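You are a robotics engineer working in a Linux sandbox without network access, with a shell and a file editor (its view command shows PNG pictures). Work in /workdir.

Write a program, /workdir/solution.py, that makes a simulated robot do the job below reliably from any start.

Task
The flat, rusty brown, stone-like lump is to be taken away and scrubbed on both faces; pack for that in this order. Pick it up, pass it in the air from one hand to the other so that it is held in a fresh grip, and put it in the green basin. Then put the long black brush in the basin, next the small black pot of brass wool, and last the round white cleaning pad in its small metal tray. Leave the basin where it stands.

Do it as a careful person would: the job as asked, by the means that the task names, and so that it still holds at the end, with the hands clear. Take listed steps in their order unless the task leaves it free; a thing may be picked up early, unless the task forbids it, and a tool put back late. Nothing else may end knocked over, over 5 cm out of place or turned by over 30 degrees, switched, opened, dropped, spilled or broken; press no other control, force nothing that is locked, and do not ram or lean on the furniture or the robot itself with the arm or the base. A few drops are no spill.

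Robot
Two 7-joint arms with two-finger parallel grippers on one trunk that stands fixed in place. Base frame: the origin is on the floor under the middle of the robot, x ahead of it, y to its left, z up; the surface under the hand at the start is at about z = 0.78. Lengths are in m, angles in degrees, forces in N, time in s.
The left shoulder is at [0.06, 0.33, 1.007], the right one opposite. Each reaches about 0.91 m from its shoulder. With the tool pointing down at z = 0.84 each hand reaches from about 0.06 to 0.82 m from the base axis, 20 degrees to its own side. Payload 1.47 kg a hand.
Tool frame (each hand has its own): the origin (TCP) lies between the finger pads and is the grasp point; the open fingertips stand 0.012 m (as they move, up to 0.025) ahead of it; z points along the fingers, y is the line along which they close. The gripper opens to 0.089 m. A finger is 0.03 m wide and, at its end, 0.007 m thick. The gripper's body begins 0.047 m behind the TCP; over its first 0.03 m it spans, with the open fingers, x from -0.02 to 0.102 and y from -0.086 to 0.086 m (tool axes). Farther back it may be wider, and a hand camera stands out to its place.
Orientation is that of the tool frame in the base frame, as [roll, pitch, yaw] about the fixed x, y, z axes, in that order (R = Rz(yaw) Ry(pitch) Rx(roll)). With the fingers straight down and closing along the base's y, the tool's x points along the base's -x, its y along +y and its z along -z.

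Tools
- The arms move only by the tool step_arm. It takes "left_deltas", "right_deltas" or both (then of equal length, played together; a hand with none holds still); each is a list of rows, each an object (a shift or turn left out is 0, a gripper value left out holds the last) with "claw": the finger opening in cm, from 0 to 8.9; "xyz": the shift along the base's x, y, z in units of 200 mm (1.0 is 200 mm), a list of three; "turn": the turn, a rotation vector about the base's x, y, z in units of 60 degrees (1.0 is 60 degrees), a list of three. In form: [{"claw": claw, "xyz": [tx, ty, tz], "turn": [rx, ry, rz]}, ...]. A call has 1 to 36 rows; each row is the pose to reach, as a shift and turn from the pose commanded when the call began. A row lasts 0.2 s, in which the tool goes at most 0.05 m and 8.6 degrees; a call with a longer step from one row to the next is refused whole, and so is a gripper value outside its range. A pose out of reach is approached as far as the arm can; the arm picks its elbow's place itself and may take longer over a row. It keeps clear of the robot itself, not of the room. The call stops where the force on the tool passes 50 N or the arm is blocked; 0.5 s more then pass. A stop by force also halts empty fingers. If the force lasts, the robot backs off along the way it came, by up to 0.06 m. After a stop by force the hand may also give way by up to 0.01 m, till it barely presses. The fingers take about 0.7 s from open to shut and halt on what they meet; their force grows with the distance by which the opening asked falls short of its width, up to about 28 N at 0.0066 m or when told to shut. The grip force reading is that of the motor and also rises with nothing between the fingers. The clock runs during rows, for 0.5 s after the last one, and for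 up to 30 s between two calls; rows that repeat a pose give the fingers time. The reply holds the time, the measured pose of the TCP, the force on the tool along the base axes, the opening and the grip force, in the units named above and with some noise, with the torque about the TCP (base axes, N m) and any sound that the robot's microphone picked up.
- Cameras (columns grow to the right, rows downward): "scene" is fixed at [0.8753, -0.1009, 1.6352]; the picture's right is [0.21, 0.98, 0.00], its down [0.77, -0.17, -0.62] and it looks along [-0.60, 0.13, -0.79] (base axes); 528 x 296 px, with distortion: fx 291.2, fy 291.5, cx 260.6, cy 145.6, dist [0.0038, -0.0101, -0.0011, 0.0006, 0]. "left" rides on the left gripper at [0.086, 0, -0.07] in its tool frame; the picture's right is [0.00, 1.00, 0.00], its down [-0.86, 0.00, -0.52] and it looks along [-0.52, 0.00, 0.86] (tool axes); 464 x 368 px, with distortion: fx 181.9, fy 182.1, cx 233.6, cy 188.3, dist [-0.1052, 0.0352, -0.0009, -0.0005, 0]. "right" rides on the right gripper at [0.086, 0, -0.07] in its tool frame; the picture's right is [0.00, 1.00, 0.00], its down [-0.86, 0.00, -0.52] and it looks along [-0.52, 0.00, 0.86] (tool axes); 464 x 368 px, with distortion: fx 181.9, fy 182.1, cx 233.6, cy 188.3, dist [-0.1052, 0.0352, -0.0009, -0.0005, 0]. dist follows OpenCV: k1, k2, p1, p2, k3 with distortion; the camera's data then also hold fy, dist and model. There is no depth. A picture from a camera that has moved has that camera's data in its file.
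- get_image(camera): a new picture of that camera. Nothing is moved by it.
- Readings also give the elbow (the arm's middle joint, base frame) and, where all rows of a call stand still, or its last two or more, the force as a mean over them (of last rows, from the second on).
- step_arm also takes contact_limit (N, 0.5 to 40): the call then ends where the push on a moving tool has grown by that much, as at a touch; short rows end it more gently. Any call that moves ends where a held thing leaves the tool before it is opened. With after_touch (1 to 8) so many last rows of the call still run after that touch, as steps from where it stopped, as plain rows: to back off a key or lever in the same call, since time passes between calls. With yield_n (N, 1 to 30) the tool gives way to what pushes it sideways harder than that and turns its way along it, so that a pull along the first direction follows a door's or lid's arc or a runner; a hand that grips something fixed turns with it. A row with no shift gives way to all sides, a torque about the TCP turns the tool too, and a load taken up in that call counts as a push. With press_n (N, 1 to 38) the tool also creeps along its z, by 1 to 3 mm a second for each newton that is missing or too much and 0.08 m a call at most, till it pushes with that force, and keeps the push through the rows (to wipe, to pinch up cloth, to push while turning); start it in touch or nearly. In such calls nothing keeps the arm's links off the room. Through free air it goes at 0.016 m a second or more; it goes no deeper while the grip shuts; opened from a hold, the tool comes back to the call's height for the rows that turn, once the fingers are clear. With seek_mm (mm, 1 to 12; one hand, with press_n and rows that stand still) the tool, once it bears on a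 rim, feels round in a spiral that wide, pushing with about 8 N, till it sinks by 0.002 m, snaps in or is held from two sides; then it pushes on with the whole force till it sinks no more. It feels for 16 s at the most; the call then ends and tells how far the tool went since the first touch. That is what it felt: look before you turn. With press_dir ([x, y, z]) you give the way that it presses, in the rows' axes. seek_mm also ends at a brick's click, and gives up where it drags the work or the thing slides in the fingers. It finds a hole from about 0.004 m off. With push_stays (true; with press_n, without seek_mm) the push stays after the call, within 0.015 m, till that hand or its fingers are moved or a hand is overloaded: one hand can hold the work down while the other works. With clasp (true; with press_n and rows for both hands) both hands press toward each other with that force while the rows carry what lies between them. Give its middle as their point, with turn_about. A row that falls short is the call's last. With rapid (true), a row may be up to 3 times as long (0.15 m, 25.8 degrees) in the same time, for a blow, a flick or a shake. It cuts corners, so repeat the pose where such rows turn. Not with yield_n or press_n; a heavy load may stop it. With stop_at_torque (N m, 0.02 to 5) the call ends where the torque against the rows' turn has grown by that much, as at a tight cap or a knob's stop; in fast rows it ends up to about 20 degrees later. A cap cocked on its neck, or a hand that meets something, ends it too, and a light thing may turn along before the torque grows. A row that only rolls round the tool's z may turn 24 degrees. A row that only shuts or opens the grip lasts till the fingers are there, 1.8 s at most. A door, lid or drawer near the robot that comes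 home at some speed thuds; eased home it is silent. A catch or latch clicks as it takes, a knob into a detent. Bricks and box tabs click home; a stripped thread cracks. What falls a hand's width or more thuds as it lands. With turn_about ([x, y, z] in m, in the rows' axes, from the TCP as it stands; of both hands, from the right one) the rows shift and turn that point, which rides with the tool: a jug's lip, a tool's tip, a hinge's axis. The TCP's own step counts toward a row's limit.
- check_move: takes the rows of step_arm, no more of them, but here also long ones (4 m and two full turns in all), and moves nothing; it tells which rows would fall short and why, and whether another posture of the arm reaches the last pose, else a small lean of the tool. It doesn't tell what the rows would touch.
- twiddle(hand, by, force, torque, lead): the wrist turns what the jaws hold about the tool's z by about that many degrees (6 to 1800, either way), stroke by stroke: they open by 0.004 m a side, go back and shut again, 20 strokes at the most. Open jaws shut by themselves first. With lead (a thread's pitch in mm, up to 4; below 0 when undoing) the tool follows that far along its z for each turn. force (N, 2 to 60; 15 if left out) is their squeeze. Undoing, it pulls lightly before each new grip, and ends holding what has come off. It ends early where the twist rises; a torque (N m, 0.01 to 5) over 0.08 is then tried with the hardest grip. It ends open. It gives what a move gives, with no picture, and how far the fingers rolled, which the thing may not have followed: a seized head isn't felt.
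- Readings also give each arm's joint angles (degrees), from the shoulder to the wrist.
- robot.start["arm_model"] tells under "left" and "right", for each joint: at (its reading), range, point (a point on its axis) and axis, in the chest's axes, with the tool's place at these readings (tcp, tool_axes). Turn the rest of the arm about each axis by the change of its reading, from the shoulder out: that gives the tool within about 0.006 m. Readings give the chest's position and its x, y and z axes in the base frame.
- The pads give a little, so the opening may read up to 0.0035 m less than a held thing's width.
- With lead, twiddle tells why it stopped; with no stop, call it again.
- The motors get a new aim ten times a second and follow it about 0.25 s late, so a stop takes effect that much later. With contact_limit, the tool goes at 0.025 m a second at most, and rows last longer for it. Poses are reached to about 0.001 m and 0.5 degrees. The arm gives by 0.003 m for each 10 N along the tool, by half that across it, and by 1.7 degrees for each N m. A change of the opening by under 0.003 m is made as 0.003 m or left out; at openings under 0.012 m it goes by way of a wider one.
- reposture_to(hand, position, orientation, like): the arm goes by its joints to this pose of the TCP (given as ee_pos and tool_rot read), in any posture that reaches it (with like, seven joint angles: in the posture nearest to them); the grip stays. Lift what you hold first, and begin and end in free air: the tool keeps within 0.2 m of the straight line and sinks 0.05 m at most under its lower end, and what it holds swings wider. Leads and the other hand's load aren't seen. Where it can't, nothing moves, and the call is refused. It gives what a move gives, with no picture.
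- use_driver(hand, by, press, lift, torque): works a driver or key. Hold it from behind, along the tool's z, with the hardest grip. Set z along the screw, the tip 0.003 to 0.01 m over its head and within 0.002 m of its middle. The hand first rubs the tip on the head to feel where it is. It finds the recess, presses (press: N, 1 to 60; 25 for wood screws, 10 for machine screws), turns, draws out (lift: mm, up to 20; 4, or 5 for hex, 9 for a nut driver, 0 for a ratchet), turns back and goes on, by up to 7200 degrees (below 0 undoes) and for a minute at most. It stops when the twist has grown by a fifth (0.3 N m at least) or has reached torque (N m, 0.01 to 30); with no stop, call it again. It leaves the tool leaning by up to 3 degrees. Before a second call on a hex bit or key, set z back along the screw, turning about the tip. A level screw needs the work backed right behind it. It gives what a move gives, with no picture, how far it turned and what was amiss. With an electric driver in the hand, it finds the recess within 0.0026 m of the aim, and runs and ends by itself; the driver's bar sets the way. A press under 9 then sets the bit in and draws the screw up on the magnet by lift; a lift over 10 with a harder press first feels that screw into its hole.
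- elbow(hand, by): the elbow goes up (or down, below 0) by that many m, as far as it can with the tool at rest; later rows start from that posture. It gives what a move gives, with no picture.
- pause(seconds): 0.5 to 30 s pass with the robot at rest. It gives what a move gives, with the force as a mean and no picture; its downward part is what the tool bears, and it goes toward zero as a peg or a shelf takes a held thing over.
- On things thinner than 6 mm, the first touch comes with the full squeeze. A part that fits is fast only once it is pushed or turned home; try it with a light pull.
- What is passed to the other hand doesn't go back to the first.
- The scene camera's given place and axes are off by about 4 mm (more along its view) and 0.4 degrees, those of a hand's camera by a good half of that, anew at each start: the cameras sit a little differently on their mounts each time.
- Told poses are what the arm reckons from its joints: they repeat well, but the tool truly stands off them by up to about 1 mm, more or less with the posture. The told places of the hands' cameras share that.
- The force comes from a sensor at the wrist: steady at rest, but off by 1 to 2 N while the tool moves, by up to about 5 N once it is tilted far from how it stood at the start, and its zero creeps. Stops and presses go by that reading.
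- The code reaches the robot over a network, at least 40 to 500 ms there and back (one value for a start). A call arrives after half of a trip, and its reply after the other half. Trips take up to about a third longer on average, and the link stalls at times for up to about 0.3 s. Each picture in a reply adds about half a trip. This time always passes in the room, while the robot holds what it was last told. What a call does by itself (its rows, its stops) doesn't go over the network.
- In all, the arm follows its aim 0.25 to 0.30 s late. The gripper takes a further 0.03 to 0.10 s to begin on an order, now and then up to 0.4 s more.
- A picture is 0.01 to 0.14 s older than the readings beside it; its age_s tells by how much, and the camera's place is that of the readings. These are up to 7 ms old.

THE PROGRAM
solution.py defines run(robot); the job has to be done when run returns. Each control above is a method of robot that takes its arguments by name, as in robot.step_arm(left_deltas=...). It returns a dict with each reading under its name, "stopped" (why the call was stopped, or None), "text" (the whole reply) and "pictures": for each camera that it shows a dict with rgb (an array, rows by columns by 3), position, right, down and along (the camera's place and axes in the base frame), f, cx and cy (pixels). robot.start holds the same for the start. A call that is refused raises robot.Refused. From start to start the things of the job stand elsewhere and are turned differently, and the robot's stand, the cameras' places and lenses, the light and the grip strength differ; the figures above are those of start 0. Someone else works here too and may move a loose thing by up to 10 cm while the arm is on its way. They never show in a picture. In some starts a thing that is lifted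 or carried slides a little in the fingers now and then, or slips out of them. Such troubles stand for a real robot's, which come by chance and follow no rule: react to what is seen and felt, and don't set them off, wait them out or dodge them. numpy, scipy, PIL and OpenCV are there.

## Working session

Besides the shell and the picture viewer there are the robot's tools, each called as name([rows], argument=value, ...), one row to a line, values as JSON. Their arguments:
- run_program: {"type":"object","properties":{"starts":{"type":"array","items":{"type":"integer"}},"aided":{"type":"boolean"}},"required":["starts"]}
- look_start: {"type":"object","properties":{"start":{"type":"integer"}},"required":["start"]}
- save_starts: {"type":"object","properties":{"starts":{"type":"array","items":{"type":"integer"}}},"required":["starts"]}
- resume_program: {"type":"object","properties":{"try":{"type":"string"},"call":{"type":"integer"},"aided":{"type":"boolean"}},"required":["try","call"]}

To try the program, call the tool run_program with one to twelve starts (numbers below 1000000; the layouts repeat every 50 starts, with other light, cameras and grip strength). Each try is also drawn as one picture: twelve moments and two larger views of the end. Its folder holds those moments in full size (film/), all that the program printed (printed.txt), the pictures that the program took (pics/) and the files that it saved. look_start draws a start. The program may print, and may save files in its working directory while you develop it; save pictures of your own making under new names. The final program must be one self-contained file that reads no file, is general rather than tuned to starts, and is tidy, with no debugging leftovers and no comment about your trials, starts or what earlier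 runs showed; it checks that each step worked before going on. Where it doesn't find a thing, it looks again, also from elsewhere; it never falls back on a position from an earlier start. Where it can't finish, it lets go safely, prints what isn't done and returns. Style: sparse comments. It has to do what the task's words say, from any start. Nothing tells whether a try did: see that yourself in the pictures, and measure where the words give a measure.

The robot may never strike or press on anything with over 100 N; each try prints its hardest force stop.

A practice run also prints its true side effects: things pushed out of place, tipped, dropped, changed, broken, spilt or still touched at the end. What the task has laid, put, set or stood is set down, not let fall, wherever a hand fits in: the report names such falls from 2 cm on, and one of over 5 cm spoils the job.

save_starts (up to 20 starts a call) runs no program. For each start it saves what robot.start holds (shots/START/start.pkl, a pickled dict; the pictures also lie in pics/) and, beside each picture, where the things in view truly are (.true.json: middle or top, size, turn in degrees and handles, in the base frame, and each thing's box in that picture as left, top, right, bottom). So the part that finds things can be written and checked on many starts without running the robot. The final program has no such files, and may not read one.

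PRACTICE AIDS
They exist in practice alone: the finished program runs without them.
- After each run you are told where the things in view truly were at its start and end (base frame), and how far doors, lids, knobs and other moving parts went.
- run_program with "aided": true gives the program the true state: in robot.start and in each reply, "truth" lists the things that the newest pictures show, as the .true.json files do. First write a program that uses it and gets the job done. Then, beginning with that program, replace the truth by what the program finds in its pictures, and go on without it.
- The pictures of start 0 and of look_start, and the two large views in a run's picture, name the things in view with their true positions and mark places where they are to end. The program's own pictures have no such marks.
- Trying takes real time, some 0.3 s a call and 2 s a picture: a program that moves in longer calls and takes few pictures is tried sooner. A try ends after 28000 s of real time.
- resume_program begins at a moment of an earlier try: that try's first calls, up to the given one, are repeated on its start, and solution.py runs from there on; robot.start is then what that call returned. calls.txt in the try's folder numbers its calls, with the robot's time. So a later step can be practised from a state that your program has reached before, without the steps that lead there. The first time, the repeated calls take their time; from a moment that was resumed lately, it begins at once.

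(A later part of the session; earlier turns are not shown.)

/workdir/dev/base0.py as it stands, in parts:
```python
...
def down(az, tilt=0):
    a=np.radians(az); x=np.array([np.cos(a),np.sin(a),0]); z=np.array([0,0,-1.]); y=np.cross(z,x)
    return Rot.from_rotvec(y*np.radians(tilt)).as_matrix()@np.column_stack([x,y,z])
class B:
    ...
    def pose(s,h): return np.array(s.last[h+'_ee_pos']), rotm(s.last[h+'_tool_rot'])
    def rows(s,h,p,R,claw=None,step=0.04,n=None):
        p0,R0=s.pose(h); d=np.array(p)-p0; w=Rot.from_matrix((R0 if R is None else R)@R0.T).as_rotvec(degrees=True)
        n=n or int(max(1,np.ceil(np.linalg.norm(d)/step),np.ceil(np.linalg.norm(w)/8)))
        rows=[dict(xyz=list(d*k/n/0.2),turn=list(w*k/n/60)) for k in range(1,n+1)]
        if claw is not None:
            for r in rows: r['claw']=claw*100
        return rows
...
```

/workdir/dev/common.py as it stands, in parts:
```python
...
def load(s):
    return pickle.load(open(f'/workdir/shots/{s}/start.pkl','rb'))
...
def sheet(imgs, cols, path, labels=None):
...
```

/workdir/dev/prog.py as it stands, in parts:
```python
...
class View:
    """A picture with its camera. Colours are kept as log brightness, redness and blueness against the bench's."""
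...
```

```bash
cd /workdir; head -120 runs/011_start3/log.txt | cut -c1-200
```

```text
offsets [1.9, -0.8, 3.2] [2.8, -1.0, -4.4] tints [-0.019, -0.07] [0.017, -0.111] [-0.012, -0.096]
  unfold right [0.32, -0.47, 1.1, -0.0, -0.0, -28.4] [-28.0, -34.9, -0.2, 126.2, -0.1, 88.7, 0.2]
  unfold left [0.32, 0.47, 1.1, 0.142, -0.264, 28.2] [-28.0, -34.9, -0.4, 126.3, 0.0, 88.6, -0.1]
  pic 0 scene locate_basin call 3
  [4 11s] l [0.31, 0.138, 1.02] [0.0, 0.0, -37.0]  err [-0.6, -0.7, 0.4] 0.4 w 0.0887 q [4.0, -37.0, 27.0, 137.0, 16.0, 77.0, -15.0] F [0.1, 0.0, 0.0] 
  pic 1 left study_basin call 5
  basin [0.342, 0.128] [2.0, -2.0] taken cm2 0.0
PACK rusty lump
PICK rusty lump
  pic 2 scene sightings call 6
  find rusty lump pic 2 score 0.91 [0.288, -0.238] ang 23 flip False ERR [-7.2, -1.6] yaw -1.7 tilt 0
  grip ('right', [0.29, -0.238, 0.799], [0.0, 0.0, 72.0])
  [7 16s] l [0.32, 0.47, 1.1] [0.0, 0.0, 28.0]  err [0.5, 0.4, 0.0] 0.2 w 0.0887 q [-28.0, -35.0, -0.0, 126.0, 0.0, 88.0, 0.0] F [0.0, -0.4, -0.2] 
  [8 20s] r [0.29, -0.238, 0.935] [0.0, 0.0, 72.0]  err [-0.3, -0.3, 0.1] 0.1 w 0.0887 q [13.0, -46.0, 8.0, 160.0, 6.0, 67.0, -56.0] F [0.2, 0.0, -0.1] 
  pic 3 right look_closely call 9
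  find rusty lump pic 3 score 0.96 [0.295, -0.235] ang 24 flip False ERR [0.2, 0.9] yaw -0.7 tilt 0
  grip ('right', [0.297, -0.236, 0.799], [0.0, 0.0, 73.0])
CLOSE_ON rusty lump
  [10 22s] r [0.297, -0.236, 0.935] [0.0, 0.0, 73.0]  err [0.1, 0.2, 0.2] 0.1 w 0.0887 q [13.0, -44.0, 8.0, 158.0, 6.0, 66.0, -57.0] F [0.3, 0.0, -0.1] 
  [11 28s] r [0.297, -0.236, 0.839] [0.0, 0.0, 73.0] T err [-0.4, 0.4, -0.2] 0.1 w 0.0887 q [14.0, -32.0, 9.0, 169.0, 7.0, 43.0, -56.0] F [0.1, 0.0, -0.1] 
  pic 4 right close_on call 12
  find rusty lump pic 4 score 0.97 [0.295, -0.234] ang 384 flip False ERR [0.2, 1.9] yaw -1.0 tilt 0
  [13 30s] r [0.297, -0.235, 0.829] [0.0, 0.0, 73.0]  err [0.6, -0.8, 0.1] 0.2 w 0.0887 q [14.0, -30.0, 9.0, 170.0, 7.0, 41.0, -56.0] F [0.2, 0.0, 0.1] 
  [14 33s] r [0.297, -0.235, 0.799] [0.0, 0.0, 73.0] T err [0.0, 0.1, 0.3] 0.2 w 0.0887 q [14.0, -23.0, 10.0, 171.0, 8.0, 32.0, -56.0] F [0.1, 0.0, 0.0] 
  squeeze right 0.0809 27.6 [-0.9, 0.2, 3.1] True
  [17 37s] r [0.297, -0.234, 0.829] [-0.0, 0.0, 73.0]  err [0.1, 0.3, -0.4] 0.1 w 0.0809 q [14.0, -30.0, 9.0, 170.0, 7.0, 40.0, -56.0] F [0.1, -0.1, -8.9] 
  [18 40s] r [0.297, -0.234, 0.965] [0.0, -0.0, 73.0]  err [-0.1, 0.1, -0.1] 0.0 w 0.0809 q [13.0, -45.0, 7.0, 154.0, 6.0, 71.0, -56.0] F [0.0, 0.0, -8.8] 
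PASS_OVER rusty lump
  [19 41s] r [0.322, -0.192, 0.965] [0.0, 0.0, 73.0]  err [-0.3, 0.0, 0.1] 0.0 w 0.0809 q [14.0, -36.0, 12.0, 148.0, 7.0, 67.0, -52.0] F [0.0, -0.2, -8.8] 
  [21 52s] r [0.322, -0.192, 0.965] [0.0, 100.0, -16.0]  err [0.2, 0.3, 0.3] 0.5 w 0.0809 q [16.0, 8.0, -42.0, 155.0, 70.0, 112.0, -58.0] F [0.3, -0.1, -8.7] 
  [22 56s] l [0.319, -0.031, 1.027] [0.0, 0.0, -55.0]  err [-0.3, 0.1, -0.1] 0.2 w 0.0887 q [3.0, -10.0, 47.0, 114.0, 8.0, 73.0, -7.0] F [0.2, 0.0, 0.0] 
  [23 60s] l [0.319, -0.031, 0.997] [0.0, -80.0, -55.0]  err [0.5, 0.0, -0.3] 0.4 w 0.0887 q [22.0, -18.0, 9.0, 156.0, 108.0, 64.0, -104.0] F [-0.1, 0.3, 0.3] 
  [24 62s] l [0.319, -0.1, 0.985] [0.0, -80.0, -55.0]  err [-0.0, 0.1, 0.6] 0.4 w 0.0887 q [26.0, -8.0, 16.0, 148.0, 120.0, 58.0, -110.0] F [-0.2, 0.3, 0.3] 
  pic 5 right pass_over call 25
  pic 6 left pass_over call 26
  held: shift [-1.3, 0.2, 1.8] turn [-0.8, -2.9, -0.7] agree 0.96 ('ERR', [1.2, -0.4, 0.9], 100, 100)
  [27 64s] l [0.316, -0.146, 0.977] [5.0, -80.0, -53.0]  err [-0.4, 0.0, -0.8] 0.4 w 0.0887 q [29.0, -2.0, 20.0, 142.0, 131.0, 52.0, -117.0] F [-0.1, 0.3, 0.3] 
  pic 7 right pass_over call 28
  pic 8 left pass_over call 29
  held: shift [0.0, -0.2, -0.0] turn [-0.0, 0.4, 0.4] agree 0.95 ('ERR', [1.2, -0.6, 0.9], 100, 100)
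  [30 66s] l [0.316, -0.146, 0.977] [4.0, -80.0, -53.0]  err [0.3, -0.4, 0.1] 0.1 w 0.0887 q [29.0, -2.0, 20.0, 142.0, 130.0, 51.0, -117.0] F [-0.1, 0.2, 0.4] 
  [31 70s] l [0.318, -0.187, 0.97] [4.0, -80.0, -53.0] T err [-0.4, 0.7, 0.3] 0.1 w 0.0887 q [32.0, 6.0, 22.0, 135.0, 134.0, 48.0, -120.0] F [0.1, 0.1, 0.5] 
  squeeze left 0.0824 28.2 [-0.4, 0.9, 0.9] True
  [35 75s] r [0.323, -0.32, 0.943] [-0.0, 100.0, -16.0]  err [-0.2, 0.9, -0.5] 0.0 w 0.0887 q [-2.0, 28.0, -44.0, 137.0, 54.0, 128.0, -69.0] F [0.3, 0.0, 0.0] 
  [36 80s] l [0.317, -0.157, 0.994] [0.0, 0.0, -53.0]  err [0.3, -0.6, 1.7] 0.2 w 0.0821 q [40.0, 16.0, 25.0, 94.0, -7.0, 72.0, 14.0] F [0.1, -0.3, -8.8] 
  [37 85s] r [0.323, -0.349, 0.982] [0.0, 0.0, 2.0]  err [-0.2, 0.0, 0.4] 0.2 w 0.0887 q [-1.0, -44.0, -3.0, 151.0, -2.0, 73.0, -4.0] F [0.0, -0.1, -0.3] 
  [38 88s] r [0.32, -0.47, 1.1] [0.0, 0.0, -28.0]  err [-0.1, 0.1, 0.1] 0.1 w 0.0887 q [-14.0, -36.0, -10.0, 126.0, -6.0, 89.0, 6.0] F [0.1, 0.1, -0.3] 
PUT_IN_BASIN rusty lump
  place [0.34, 0.076, 0.799] [0.0, 0.0, 64.0] rel [-0.008, -0.052] room 1.0
  [39 95s] l [0.333, 0.11, 1.02] [0.0, 0.0, 64.0]  err [-0.4, 0.4, -0.2] 0.3 w 0.0821 q [23.0, -26.0, 13.0, 132.0, 6.0, 73.0, 98.0] F [0.2, -0.2, -8.8] 
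  pic 9 left study_basin call 40
  basin [0.34, 0.13] [0.0, 0.0] taken cm2 0.0
  place [0.338, 0.078, 0.799] [0.0, 0.0, 64.0] rel [-0.008, -0.052] room 1.0
  [41 98s] l [0.338, 0.078, 0.96] [0.0, 0.0, 64.0]  err [-0.3, -0.6, -0.5] 0.2 w 0.0821 q [24.0, -19.0, 17.0, 136.0, 6.0, 62.0, 102.0] F [0.1, -0.1, -8.8] 
  [42 104s] l [0.338, 0.078, 0.844] [0.0, 0.0, 64.0] T err [0.5, 0.2, 0.4] 0.2 w 0.0821 q [23.0, -7.0, 20.0, 146.0, 3.0, 40.0, 104.0] F [0.3, -0.2, -8.8] 
  [43 106s] l [0.338, 0.078, 0.791] [0.0, 0.0, 64.0] T err [0.8, 0.5, 45.6] 0.1 w 0.0821 q [22.0, -5.0, 20.0, 147.0, 3.0, 38.0, 104.0] F [0.0, 0.3, -7.4] stopped in row 6 (left hand): the force on the
  [44 107s] l [0.338, 0.078, 0.844] [0.0, 0.0, 64.0] T err [-0.6, -0.6, -0.5] 0.1 w 0.0821 q [23.0, -7.0, 20.0, 146.0, 4.0, 40.0, 104.0] F [0.2, -0.2, -9.0] 
  [45 109s] l [0.338, 0.078, 0.791] [0.0, 0.0, 64.0] T err [-0.8, -0.0, 46.1] 0.1 w 0.0815 q [22.0, -6.0, 20.0, 147.0, 3.0, 39.0, 104.0] F [0.0, -0.2, -8.3] stopped in row 5 (left hand): the force on 
  [46 112s] l [0.337, 0.078, 0.965] [-0.0, -0.0, 64.0]  err [0.1, -0.3, 0.1] 0.1 w 0.0815 q [23.0, -19.0, 18.0, 136.0, 7.0, 63.0, 101.0] F [0.0, -0.1, -9.1] 
  place [0.338, 0.078, 0.799] [0.0, 0.0, 64.0] rel [-0.008, -0.052] room 1.0
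  [47 114s] l [0.331, 0.112, 1.02] [0.0, 0.0, 64.0]  err [0.0, 0.4, -0.2] 0.3 w 0.0815 q [22.0, -26.0, 14.0, 132.0, 6.0, 73.0, 97.0] F [0.4, -0.2, -8.9] 
  pic 10 left study_basin call 48
  basin [0.34, 0.13] [0.0, 0.0] taken cm2 0.0
  place [0.338, 0.078, 0.799] [0.0, 0.0, 64.0] rel [-0.008, -0.052] room 1.0
  [49 117s] l [0.338, 0.078, 0.96] [0.0, 0.0, 64.0]  err [0.0, -0.0, 0.0] 0.2 w 0.0815 q [22.0, -19.0, 18.0, 136.0, 7.0, 62.0, 101.0] F [0.3, -0.2, -8.8] 
  [50 124s] l [0.338, 0.078, 0.844] [0.0, 0.0, 64.0] T err [0.0, -0.0, 0.4] 0.2 w 0.0815 q [21.0, -7.0, 21.0, 146.0, 4.0, 40.0, 103.0] F [0.2, -0.2, -8.6] 
  [51 125s] l [0.338, 0.078, 0.791] [0.0, 0.0, 64.0] T err [0.3, 0.3, 48.1] 0.2 w 0.0815 q [21.0, -6.0, 21.0, 147.0, 4.0, 39.0, 104.0] F [0.1, -0.1, -8.8] stopped in row 4 (left hand): the force on th
  [52 126s] l [0.338, 0.078, 0.844] [0.0, 0.0, 64.0] T err [-0.1, -0.9, -0.3] 0.3 w 0.0815 q [21.0, -6.0, 22.0, 146.0, 3.0, 40.0, 104.0] F [0.3, -0.2, -8.9] 
  [53 128s] l [0.338, 0.078, 0.791] [0.0, 0.0, 64.0] T err [0.1, -0.8, 47.2] 0.3 w 0.0815 q [21.0, -6.0, 22.0, 146.0, 3.0, 39.0, 105.0] F [0.2, -0.2, -8.3] stopped in row 5 (left hand): the force on t
  [54 130s] l [0.338, 0.077, 0.965] [0.0, 0.0, 65.0]  err [0.5, 0.7, 0.4] 0.4 w 0.0815 q [21.0, -19.0, 19.0, 136.0, 7.0, 62.0, 101.0] F [0.2, -0.1, -8.9] 
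  place [0.338, 0.078, 0.799] [0.0, 0.0, 64.0] rel [-0.008, -0.052] room 1.0
  [55 133s] l [0.331, 0.112, 1.02] [0.0, 0.0, 64.0]  err [-0.4, 0.2, 0.7] 0.2 w 0.0815 q [20.0, -26.0, 16.0, 132.0, 7.0, 74.0, 97.0] F [0.1, -0.1, -8.8] 
  pic 11 left study_basin call 56
  basin [0.34, 0.13] [0.0, 0.0] taken cm2 0.0
  place [0.338, 0.078, 0.799] [0.0, 0.0, 64.0] rel [-0.008, -0.052] room 1.0
  [57 136s] l [0.338, 0.078, 0.96] [0.0, 0.0, 64.0]  err [0.0, -0.0, -0.6] 0.3 w 0.0815 q [21.0, -19.0, 20.0, 136.0, 7.0, 62.0, 100.0] F [0.1, 0.0, -8.8] 
  [58 142s] l [0.338, 0.078, 0.844] [0.0, 0.0, 64.0] T err [-0.2, -0.0, 0.4] 0.3 w 0.0815 q [20.0, -7.0, 23.0, 146.0, 4.0, 40.0, 104.0] F [0.2, -0.2, -8.7] 
  [59 144s] l [0.338, 0.078, 0.791] [0.0, 0.0, 64.0] T err [0.0, -0.2, 48.3] 0.2 w 0.0815 q [19.0, -6.0, 23.0, 147.0, 3.0, 39.0, 104.0] F [0.2, -0.1, -8.8] stopped in row 4 (left hand): the force on t
  [60 146s] l [0.338, 0.078, 0.844] [0.0, 0.0, 64.0] T err [0.0, 0.1, -0.4] 0.4 w 0.0815 q [20.0, -7.0, 23.0, 147.0, 5.0, 39.0, 104.0] F [0.2, -0.2, -8.8] 
  [61 147s] l [0.338, 0.078, 0.791] [0.0, 0.0, 64.0] T err [-0.4, -0.1, 47.9] 0.4 w 0.0815 q [19.0, -6.0, 23.0, 147.0, 4.0, 39.0, 104.0] F [0.3, -0.1, -8.8] stopped in row 4 (left hand): the force on 
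  [62 150s] l [0.338, 0.078, 0.965] [0.0, -0.0, 65.0]  err [-0.1, 0.3, 0.1] 0.2 w 0.0815 q [20.0, -19.0, 20.0, 136.0, 8.0, 63.0, 100.0] F [0.4, -0.1, -9.0] 
  place [0.338, 0.078, 0.799] [0.0, 0.0, 64.0] rel [-0.008, -0.052] room 1.0
  [63 152s] l [0.331, 0.112, 1.02] [0.0, 0.0, 64.0]  err [0.0, -0.7, 0.4] 0.3 w 0.0815 q [19.0, -26.0, 17.0, 132.0, 8.0, 74.0, 96.0] F [0.4, -0.3, -8.9] 
  pic 12 left study_basin call 64
  basin [0.34, 0.13] [0.0, 0.0] taken cm2 0.0
  place [0.338, 0.078, 0.799] [0.0, 0.0, 64.0] rel [-0.008, -0.052] room 1.0
  [65 155s] l [0.338, 0.078, 0.96] [0.0, 0.0, 64.0]  err [-0.3, 0.5, -0.5] 0.3 w 0.0815 q [19.0, -19.0, 21.0, 136.0, 8.0, 62.0, 100.0] F [0.3, -0.1, -8.7] 
  [66 161s] l [0.338, 0.078, 0.844] [0.0, 0.0, 64.0] T err [0.4, 0.1, 0.2] 0.2 w 0.0815 q [18.0, -7.0, 24.0, 146.0, 4.0, 40.0, 103.0] F [0.3, -0.3, -8.7] 
  [67 163s] l [0.338, 0.078, 0.791] [0.0, 0.0, 64.0] T err [0.7, 0.1, 48.8] 0.2 w 0.0809 q [18.0, -6.0, 24.0, 147.0, 4.0, 39.0, 103.0] F [0.1, -0.2, -8.3] stopped in row 4 (left hand): the force on th
  [68 164s] l [0.338, 0.078, 0.844] [0.0, 0.0, 64.0] T err [0.3, -0.7, -1.2] 0.3 w 0.0084 q [18.0, -6.0, 24.0, 146.0, 4.0, 40.0, 104.0] F [1.1, -0.8, 0.1] stopped in row 4 (left hand): the force on th
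the rusty lump slipped from the left hand; fetching it again
AFTER_DROP rusty lump
PICK rusty lump
  [71 170s] l [0.338, 0.077, 0.935] [0.0, 0.0, 65.0]  err [-0.1, 0.5, 0.0] 0.2 w 0.0887 q [19.0, -17.0, 22.0, 139.0, 7.0, 57.0, 101.0] F [0.3, -0.4, -0.1] 
  [72 176s] l [0.299, 0.113, 0.983] [16.0, -15.0, -42.0]  err [0.2, 0.5, 0.1] 0.3 w 0.0887 q [44.0, -49.0, -1.0, 161.0, -2.0, 46.0, 2.0] F [0.4, -0.3, 0.0] 
  pic 13 left survey call 73
  find rusty lump pic 13 score 0.66 [0.354, 0.13] ang 133 flip True ERR [-7.0, 8.8] yaw -0.8 tilt 180
  grip ('left', [0.352, 0.13, 0.799], [-0.0, -0.0, -95.0])
  [74 180s] l [0.352, 0.13, 0.935] [-0.0, -0.0, -95.0]  err [-0.1, -0.7, 0.0] 0.4 w 0.0887 q [55.0, -21.0, -19.0, 142.0, -8.0, 58.0, -55.0] F [0.0, -0.4, 0.2] 
  pic 14 left look_closely call 75
  find rusty lump pic 14 score 0.68 [0.357, 0.13] ang -28 flip True ERR [-3.7, 8.6] yaw -162.1 tilt 180
  grip ('left', [0.359, 0.13, 0.799], [0.0, -0.0, -77.0])
CLOSE_ON rusty lump
  [76 182s] l [0.359, 0.13, 0.935] [0.0, -0.0, -77.0]  err [-0.2, 0.3, -0.4] 0.1 w 0.0887 q [51.0, -20.0, -16.0, 142.0, -6.0, 58.0, -38.0] F [0.1, -0.3, 0.1] 
  [77 188s] l [0.359, 0.13, 0.839] [0.0, -0.0, -77.0] T err [0.2, 0.2, 0.4] 0.1 w 0.0887 q [51.0, -9.0, -18.0, 150.0, -4.0, 39.0, -40.0] F [0.1, -0.2, 0.4] 
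  pic 15 left close_on call 78
  find rusty lump pic 15 score 0.63 [0.349, 0.138] ang 297 flip True ERR [-12.1, 17.1] yaw 163.3 tilt 180
  [79 190s] l [0.359, 0.13, 0.935] [-0.0, -0.0, -77.0]  err [0.0, 0.2, 0.0] 0.0 w 0.0887 q [52.0, -20.0, -17.0, 142.0, -7.0, 58.0, -37.0] F [0.3, -0.3, -0.1] 
  [80 192s] l [0.359, 0.13, 0.935] [0.0, -0.0, -77.0]  err [-0.1, -0.5, 0.0] 0.1 w 0.0887 q [52.0, -20.0, -17.0, 142.0, -7.0, 58.0, -37.0] F [0.4, -0.4, 0.2] 
  pic 16 left look_closely call 81
  find rusty lump pic 16 score 0.66 [0.35, 0.131] ang 136 flip True ERR [-11.0, 10.3] yaw 1.8 tilt 180
  grip ('left', [0.348, 0.131, 0.799], [-0.0, -0.0, -93.0])
CLOSE_ON rusty lump
  [82 194s] l [0.348, 0.131, 0.935] [-0.0, -0.0, -93.0]  err [-0.0, -0.1, 0.5] 0.3 w 0.0887 q [54.0, -22.0, -18.0, 143.0, -8.0, 58.0, -51.0] F [0.4, -0.3, 0.3] 
  [83 200s] l [0.348, 0.131, 0.839] [-0.0, -0.0, -93.0] T err [0.2, 0.4, -0.2] 0.1 w 0.0887 q [54.0, -11.0, -20.0, 152.0, -6.0, 39.0, -54.0] F [0.3, -0.4, 0.2] 
  pic 17 left close_on call 84
  find rusty lump pic 17 score 0.66 [0.361, 0.133] ang 30 flip True ERR [0.3, 12.1] yaw -104.0 tilt 180
  [85 202s] l [0.348, 0.132, 0.935] [-0.0, 0.0, -93.0]  err [0.0, -0.1, -0.6] 0.1 w 0.0887 q [55.0, -22.0, -19.0, 143.0, -8.0, 58.0, -51.0] F [0.2, -0.3, 0.0] 
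  [86 204s] l [0.348, 0.131, 0.935] [-0.0, -0.0, -93.0]  err [-0.1, -0.8, 0.7] 0.2 w 0.0887 q [55.0, -22.0, -19.0, 143.0, -8.0, 58.0, -51.0] F [0.3, -0.3, 0.0] 
  pic 18 left look_closely call 87
```

```bash
cd /workdir/dev; cat > rec.py <<'E'
from common import *; import prog; from prog import *
def recs(run):
    out=[]
    for r in pickle.load(open(f'/workdir/runs/{run}/rec.pkl','rb')):
        v=View.__new__(View); v.__dict__.update(r['view']); v.rgb=v.rgb.astype('f4'); v.clear=v.clear.astype('f4'); v.meta=r; v.run=run; out.append(v)
    return out
def show(run,ids,cols=3,path='/workdir/view/a.png'):
    V=recs(run); sheet([V[i].rgb.astype('u1') for i in ids],cols,path,[f"{i} {V[i].meta['cam']} {V[i].meta['by']}" for i in ids])
if __name__=='__main__':
    import sys; show(sys.argv[1],[int(a) for a in sys.argv[2:]])
E
grep -m2 'stopped in row' ../runs/011_start3/log.txt; python rec.py 011_start3 5 6 8 9 12 13 14 15 1
```

```text
  [43 106s] l [0.338, 0.078, 0.791] [0.0, 0.0, 64.0] T err [0.8, 0.5, 45.6] 0.1 w 0.0821 q [22.0, -5.0, 20.0, 147.0, 3.0, 38.0, 104.0] F [0.0, 0.3, -7.4] stopped in row 6 (left hand): the force on the tool changed by as much as was asked; the commanded pose now lies on the row's line, as far along as the tool got
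  [45 109s] l [0.338, 0.078, 0.791] [0.0, 0.0, 64.0] T err [-0.8, -0.0, 46.1] 0.1 w 0.0815 q [22.0, -6.0, 20.0, 147.0, 3.0, 39.0, 104.0] F [0.0, -0.2, -8.3] stopped in row 5 (left hand): the force on the tool changed by as much as was asked; the commanded pose now lies on the row's line, as far along as the tool got
```

View /workdir/view/a.png

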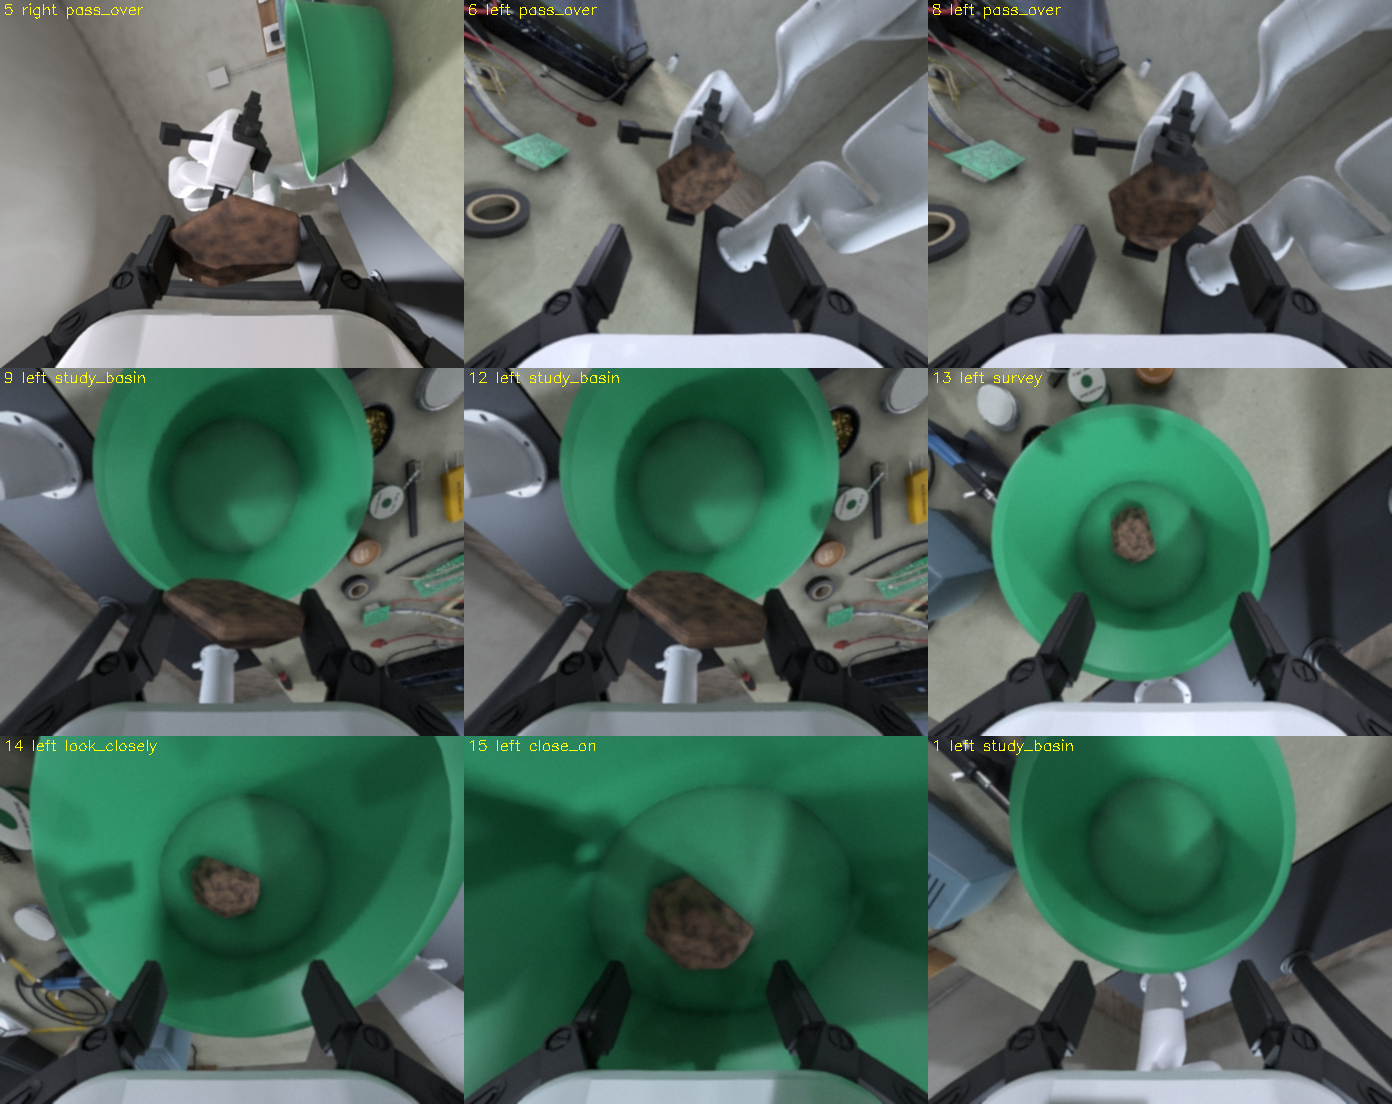

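```bash
cd /workdir/dev; sed -n 30,40p ../runs/011_start3/calls.txt; cat base0.py > ../solution.py; cat >> ../solution.py <<'E'
def run(robot):
    b=B(robot)
    def F(n):
        r=robot.get_image(camera='left'); t=[t for t in r['truth'] if 'lump' in t['name']]
        r=robot.pause(seconds=0.5); b.last=r; p,R=b.pose('left')
        print('F',n,r['time'],np.round(R.T@r['left_torque'],3),r['left_gripper_width'],t and (np.round(R.T@(t[0]['centre']-p)*1000),t[0]['yaw'],t[0]['tilt']),'tool',round(np.degrees(np.arccos(-R[2,2]))))
    def mv(h,p,R=None): b.last=robot.step_arm(**{h+'_deltas':b.rows(h,p,R)})
    F('both')
    robot.step_arm(right_deltas=[dict(claw=8.9)]); F('open')
    p,R=b.pose('right'); mv('right',p-0.13*R[:,2]); F('away'); robot.pause(seconds=5); F('wait')
    p,R=b.pose('left'); w=Rot.from_matrix(down(-53)@R.T).as_rotvec()
    for k in (1,2,3):
        mv('left',p+[0,0.01*k,0.01*k],Rot.from_rotvec(w*k/3).as_matrix()@R); F(k)
    for k in range(3): robot.pause(seconds=4); F('wait')
E
```

```text
30 66.4 s step_arm
31 69.6 s step_arm
32 71.1 s step_arm
33 71.9 s step_arm
34 72.7 s step_arm
35 75.0 s step_arm
36 79.7 s step_arm
37 85.1 s step_arm
38 87.8 s step_arm
39 94.8 s step_arm
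40 94.9 s get_image
```

resume_program(try="011_start3", call=33, aided=true)

```text
start 3: the program ran to its end; ended at 110 s after 29 calls; force stops 0; side effects: iron lump is still touched; picture: runs/012_start3/film.png
truly, at the start (base frame, m): rusty scrap iron lump middle [0.295, -0.236, 0.792], turned 25.0 degrees; basin top [0.34, 0.13, 0.784], turned 90.0 degrees; flux brush middle [0.62, -0.015, 0.789], turned 94.0 degrees; brass wool tip cleaner middle [0.54, 0.13, 0.795], turned 90.0 degrees; alcohol pad middle [0.642, 0.141, 0.787], turned -15.0 degrees; basin middle [0.34, 0.13, 0.833], turned 90.0 degrees; soldering iron middle [0.573, 0.23, 0.825], turned -180.0 degrees; insulating tape middle [0.5, -0.165, 0.789], turned 90.0 degrees; lid middle [0.52, -0.07, 0.798], turned 90.0 degrees; solder reel middle [0.566, 0.028, 0.794], turned 70.0 degrees; rosin tin middle [0.52, -0.07, 0.79], turned 90.0 degrees; soldering iron stand middle [0.58, 0.23, 0.807], turned 90.0 degrees; soldering station middle [0.544, 0.38, 0.83], turned 90.0 degrees; tube neck board middle [0.535, -0.281, 0.789], turned 90.0 degrees
truly, at the end (base frame, m): rusty scrap iron lump middle [0.321, -0.154, 0.987], turned 48.0 degrees; basin top [0.34, 0.13, 0.784], turned 90.0 degrees; flux brush middle [0.62, -0.015, 0.789], turned 94.0 degrees; brass wool tip cleaner middle [0.54, 0.13, 0.795], turned 90.0 degrees; alcohol pad middle [0.642, 0.141, 0.787], turned -15.0 degrees; cross screwdriver middle [0.23, -0.45, 0.795], turned 90.0 degrees; tube neck board middle [0.535, -0.281, 0.789], turned 90.0 degrees; insulating tape middle [0.5, -0.165, 0.789], turned 90.0 degrees; lid middle [0.52, -0.07, 0.798], turned 90.0 degrees; anode cap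 middle [0.545, -0.445, 0.787], turned 90.0 degrees; rosin tin middle [0.52, -0.07, 0.79], turned 90.0 degrees; basin middle [0.34, 0.13, 0.833], turned 90.0 degrees; solder reel middle [0.566, 0.028, 0.794], turned 70.0 degrees; neck board wire middle [0.698, -0.36, 0.834]; neck board wire middle [0.698, -0.363, 0.834]; neck board wire middle [0.698, -0.367, 0.834]
truly, parts that move: temperature dial turns from 0 (shut) to 270 (open) degrees: 0 at the start, 0 to 0 on the way, 0 at the end; soldering station switch turns from -12 (shut) to 12 (open) degrees: -12 at the start, -12 to -12 on the way, -12 at the end
F both 73.1 [ 0.13  -0.029  0.061] 0.0824 (array([-1., -3., -2.]), 20.0, 100) tool 80
F open 75.1 [ 0.047 -0.043 -0.03 ] 0.0824 (array([-3., -5., -1.]), 17.0, 98) tool 80
F away 77.7 [ 0.047 -0.043 -0.03 ] 0.0824 (array([-1., -3., -1.]), 16.0, 97) tool 80
F wait 84.4 [ 0.036 -0.062 -0.026] 0.0824 (array([-1., -3., -1.]), 16.0, 97) tool 80
F 1 87.2 [-0.019 -0.028 -0.026] 0.0824 (array([-2., -4., -0.]), 51.0, 124) tool 54
F 2 90.0 [-0.031 -0.048 -0.004] 0.0821 (array([-3., -3.,  9.]), 43.0, 110) tool 27
F 3 92.5 [-0.038 -0.066  0.   ] 0.0821 (array([-0., -4., 12.]), 49.0, 120) tool 0
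F wait 98.3 [-0.064 -0.048  0.   ] 0.0821 (array([-0., -4., 12.]), 49.0, 119) tool 0
F wait 104.1 [-0.058 -0.056  0.   ] 0.0821 (array([-0., -4., 12.]), 49.0, 119) tool 0
F wait 109.8 [-0.052 -0.064 -0.01 ] 0.0821 (array([-0., -4., 12.]), 48.0, 118) tool 0
```

```bash
cd /workdir/dev; cat > exp1.py <<'E'
def run(robot):
    b=B(robot)
    def F(n):
        r=robot.get_image(camera='left'); t=[t for t in r['truth'] if 'lump' in t['name']]
        p,R=b.pose('left')
        print('F',n,b.last['time'],b.last['left_gripper_width'],t and (np.round(R.T@(t[0]['centre']-p)*1000),180-t[0]['tilt']),'tool',round(np.degrees(np.arccos(-R[2,2]))))
    def mv(h,p,R=None,**k): rows=b.rows(h,p,R,step=0.02); b.last=robot.step_arm(**{h+'_deltas':rows+rows[-1:]*2},**k)
    p,R=b.pose('left'); R2=R@Rot.from_euler('z',ROLL,degrees=True).as_matrix(); p=p+SHIFT*R[:,0]
    mv('left',p,R2); mv('left',p+0.042*R[:,2],R2,contact_limit=3)
    b.last=robot.step_arm(left_deltas=[dict(claw=0)]); b.last=robot.step_arm(left_deltas=[{}])
    b.last=robot.step_arm(right_deltas=[dict(claw=8.9)])
    p,R=b.pose('right'); mv('right',p-0.13*R[:,2]); F('away')
    p,R=b.pose('left'); w=Rot.from_matrix(down(-53)@R.T).as_rotvec()
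    for k in (1,2,3):
        mv('left',p+[0,0.01*k,0.01*k],Rot.from_rotvec(w*k/3).as_matrix()@R); F(k)
    mv('left',[0.33,0.11,1.02],down(64)); F('over'); mv('left',[0.33,0.11,0.86]); F('down')
    for a in (30,-30): mv('left',[0.33,0.11,1.02],down(64)); mv('left',[0.33,0.11,1.02],down(64,a)); F(a)
E
cat base0.py exp1.py > ../solution.py; echo "ROLL=-3;SHIFT=0.006" >> ../solution.py
```

```text
(no output)
```

resume_program(try="011_start3", call=30, aided=true)

```text
start 3: the program ran to its end; ended at 97 s after 23 calls; force stops 0; side effects: iron lump is still touched; picture: runs/013_start3/film.png
truly, at the start (base frame, m): rusty scrap iron lump middle [0.295, -0.236, 0.792], turned 25.0 degrees; basin top [0.34, 0.13, 0.784], turned 90.0 degrees; flux brush middle [0.62, -0.015, 0.789], turned 94.0 degrees; brass wool tip cleaner middle [0.54, 0.13, 0.795], turned 90.0 degrees; alcohol pad middle [0.642, 0.141, 0.787], turned -15.0 degrees; basin middle [0.34, 0.13, 0.833], turned 90.0 degrees; soldering iron middle [0.573, 0.23, 0.825], turned -180.0 degrees; insulating tape middle [0.5, -0.165, 0.789], turned 90.0 degrees; lid middle [0.52, -0.07, 0.798], turned 90.0 degrees; solder reel middle [0.566, 0.028, 0.794], turned 70.0 degrees; rosin tin middle [0.52, -0.07, 0.79], turned 90.0 degrees; soldering iron stand middle [0.58, 0.23, 0.807], turned 90.0 degrees; soldering station middle [0.544, 0.38, 0.83], turned 90.0 degrees; tube neck board middle [0.535, -0.281, 0.789], turned 90.0 degrees
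truly, at the end (base frame, m): rusty scrap iron lump middle [0.325, 0.107, 1.025], turned 178.0 degrees; basin top [0.34, 0.13, 0.784], turned 90.0 degrees; flux brush middle [0.62, -0.015, 0.789], turned 94.0 degrees; brass wool tip cleaner middle [0.54, 0.13, 0.795], turned 90.0 degrees; alcohol pad middle [0.642, 0.141, 0.787], turned -15.0 degrees; basin middle [0.34, 0.13, 0.833], turned 90.0 degrees; cross screwdriver middle [0.23, -0.45, 0.795], turned 90.0 degrees; tube neck board middle [0.535, -0.281, 0.789], turned 90.0 degrees; insulating tape middle [0.5, -0.165, 0.789], turned 90.0 degrees; anode cap middle [0.545, -0.445, 0.787], turned 90.0 degrees; solder reel middle [0.566, 0.028, 0.794], turned 70.0 degrees; lid middle [0.52, -0.07, 0.798], turned 90.0 degrees; soldering iron middle [0.573, 0.23, 0.825], turned -180.0 degrees; soldering iron stand middle [0.58, 0.23, 0.807], turned 90.0 degrees; speaker wire middle [0.684, -0.377, 0.809]; soldering station middle [0.544, 0.38, 0.83], turned 90.0 degrees
truly, parts that move: temperature dial turns from 0 (shut) to 270 (open) degrees: 0 at the start, 0 to 0 on the way, 0 at the end; soldering station switch turns from -12 (shut) to 12 (open) degrees: -12 at the start, -12 to -12 on the way, -12 at the end
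F away 76.0 0.0824 (array([-7., -3., -2.]), 82) tool 80
F 1 77.9 0.0824 (array([-7., -4., -1.]), 55) tool 54
F 2 79.8 0.0824 (array([-7., -3., -2.]), 29) tool 27
F 3 81.7 0.0824 (array([-7., -4., -2.]), 2) tool 0
F over 86.0 0.0824 (array([-7., -3., -2.]), 2) tool 0
F down 88.8 0.0824 (array([-7., -3., -2.]), 2) tool 0
F 30 93.4 0.0824 (array([-6., -3., -2.]), 31) tool 30
F -30 97.1 0.0824 (array([-7., -3., -2.]), 29) tool 30
```

```bash
cd /workdir/dev; cat base0.py exp1.py > ../solution.py; echo "ROLL=-6;SHIFT=0.002" >> ../solution.py
```

```text
(no output)
```

resume_program(try="011_start3", call=30, aided=true)

```text
start 3: the program ran to its end; ended at 97 s after 23 calls; force stops 0; side effects: basin was pushed out of place; basin is still touched; picture: runs/014_start3/film.png
truly, at the start (base frame, m): rusty scrap iron lump middle [0.295, -0.236, 0.792], turned 25.0 degrees; basin top [0.34, 0.13, 0.784], turned 90.0 degrees; flux brush middle [0.62, -0.015, 0.789], turned 94.0 degrees; brass wool tip cleaner middle [0.54, 0.13, 0.795], turned 90.0 degrees; alcohol pad middle [0.642, 0.141, 0.787], turned -15.0 degrees; basin middle [0.34, 0.13, 0.833], turned 90.0 degrees; soldering iron middle [0.573, 0.23, 0.825], turned -180.0 degrees; insulating tape middle [0.5, -0.165, 0.789], turned 90.0 degrees; lid middle [0.52, -0.07, 0.798], turned 90.0 degrees; solder reel middle [0.566, 0.028, 0.794], turned 70.0 degrees; rosin tin middle [0.52, -0.07, 0.79], turned 90.0 degrees; soldering iron stand middle [0.58, 0.23, 0.807], turned 90.0 degrees; soldering station middle [0.544, 0.38, 0.83], turned 90.0 degrees; tube neck board middle [0.535, -0.281, 0.789], turned 90.0 degrees
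truly, at the end (base frame, m): rusty scrap iron lump middle [0.176, 0.22, 0.793], turned 180.0 degrees; basin top [0.235, 0.177, 0.796], turned 71.0 degrees; flux brush middle [0.62, -0.015, 0.789], turned 94.0 degrees; brass wool tip cleaner middle [0.54, 0.13, 0.795], turned 90.0 degrees; alcohol pad middle [0.642, 0.141, 0.787], turned -15.0 degrees; basin middle [0.222, 0.177, 0.844], turned 71.0 degrees; cross screwdriver middle [0.23, -0.45, 0.795], turned 90.0 degrees; tube neck board middle [0.535, -0.281, 0.789], turned 90.0 degrees; insulating tape middle [0.5, -0.165, 0.789], turned 90.0 degrees; anode cap middle [0.545, -0.445, 0.787], turned 90.0 degrees; solder reel middle [0.566, 0.028, 0.794], turned 70.0 degrees; lid middle [0.52, -0.07, 0.798], turned 90.0 degrees; soldering iron middle [0.573, 0.23, 0.825], turned -180.0 degrees; rosin tin middle [0.52, -0.07, 0.79], turned 90.0 degrees; soldering iron stand middle [0.58, 0.23, 0.807], turned 90.0 degrees; speaker wire middle [0.684, -0.377, 0.809]
F away 76.0 0.0832 (array([-3., -3., -3.]), 81) tool 80
F 1 78.0 0.0832 (array([-4., -4., -2.]), 54) tool 54
F 2 79.8 0.0832 (array([-3., -3., -2.]), 28) tool 27
F 3 81.7 0.0829 (array([-3., -3.,  4.]), 44) tool 0
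F over 85.5 0.0 (array([  28., -205.,  225.]), 171) tool 0
F down 88.3 0.0 (array([  16., -189.,   63.]), 180) tool 0
F 30 93.0 0.0 (array([ -86., -185.,  213.]), 165) tool 30
F -30 96.6 0.0 (array([ 141., -186.,  181.]), 165) tool 30
```

```bash
cd /workdir/dev; cat base0.py exp1.py > ../solution.py; echo "ROLL=-1.5;SHIFT=0.009" >> ../solution.py
```

```text
(no output)
```

resume_program(try="011_start3", call=30, aided=true)

```text
start 3: the program ran to its end; ended at 97 s after 23 calls; force stops 0; side effects: iron lump is still touched; picture: runs/015_start3/film.png
truly, at the start (base frame, m): rusty scrap iron lump middle [0.295, -0.236, 0.792], turned 25.0 degrees; basin top [0.34, 0.13, 0.784], turned 90.0 degrees; flux brush middle [0.62, -0.015, 0.789], turned 94.0 degrees; brass wool tip cleaner middle [0.54, 0.13, 0.795], turned 90.0 degrees; alcohol pad middle [0.642, 0.141, 0.787], turned -15.0 degrees; basin middle [0.34, 0.13, 0.833], turned 90.0 degrees; soldering iron middle [0.573, 0.23, 0.825], turned -180.0 degrees; insulating tape middle [0.5, -0.165, 0.789], turned 90.0 degrees; lid middle [0.52, -0.07, 0.798], turned 90.0 degrees; solder reel middle [0.566, 0.028, 0.794], turned 70.0 degrees; rosin tin middle [0.52, -0.07, 0.79], turned 90.0 degrees; soldering iron stand middle [0.58, 0.23, 0.807], turned 90.0 degrees; soldering station middle [0.544, 0.38, 0.83], turned 90.0 degrees; tube neck board middle [0.535, -0.281, 0.789], turned 90.0 degrees
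truly, at the end (base frame, m): rusty scrap iron lump middle [0.324, 0.105, 1.026], turned 179.0 degrees; basin top [0.34, 0.13, 0.784], turned 90.0 degrees; flux brush middle [0.62, -0.015, 0.789], turned 94.0 degrees; brass wool tip cleaner middle [0.54, 0.13, 0.795], turned 90.0 degrees; alcohol pad middle [0.642, 0.141, 0.787], turned -15.0 degrees; basin middle [0.34, 0.13, 0.833], turned 90.0 degrees; cross screwdriver middle [0.23, -0.45, 0.795], turned 90.0 degrees; tube neck board middle [0.535, -0.281, 0.789], turned 90.0 degrees; insulating tape middle [0.5, -0.165, 0.789], turned 90.0 degrees; anode cap middle [0.545, -0.445, 0.787], turned 90.0 degrees; solder reel middle [0.566, 0.028, 0.794], turned 70.0 degrees; lid middle [0.52, -0.07, 0.798], turned 90.0 degrees; soldering iron middle [0.573, 0.23, 0.825], turned -180.0 degrees; soldering iron stand middle [0.58, 0.23, 0.807], turned 90.0 degrees; speaker wire middle [0.684, -0.377, 0.809]; degaussing lead middle [0.599, -0.556, 0.8]
truly, parts that move: soldering station switch turns from -12 (shut) to 12 (open) degrees: -12 at the start, -12 to -12 on the way, -12 at the end
F away 76.0 0.0821 (array([-10.,  -3.,  -3.]), 81) tool 81
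F 1 78.0 0.0821 (array([-11.,  -4.,  -2.]), 54) tool 54
F 2 79.9 0.0821 (array([-10.,  -4.,  -2.]), 27) tool 27
F 3 81.8 0.0821 (array([-10.,  -4.,  -1.]), 2) tool 0
F over 86.1 0.0821 (array([-9., -3., -2.]), 2) tool 0
F down 88.8 0.0821 (array([-9., -3., -2.]), 2) tool 0
F 30 93.6 0.0821 (array([-9., -3., -2.]), 29) tool 30
F -30 97.3 0.0821 (array([-9., -3., -2.]), 31) tool 30
```

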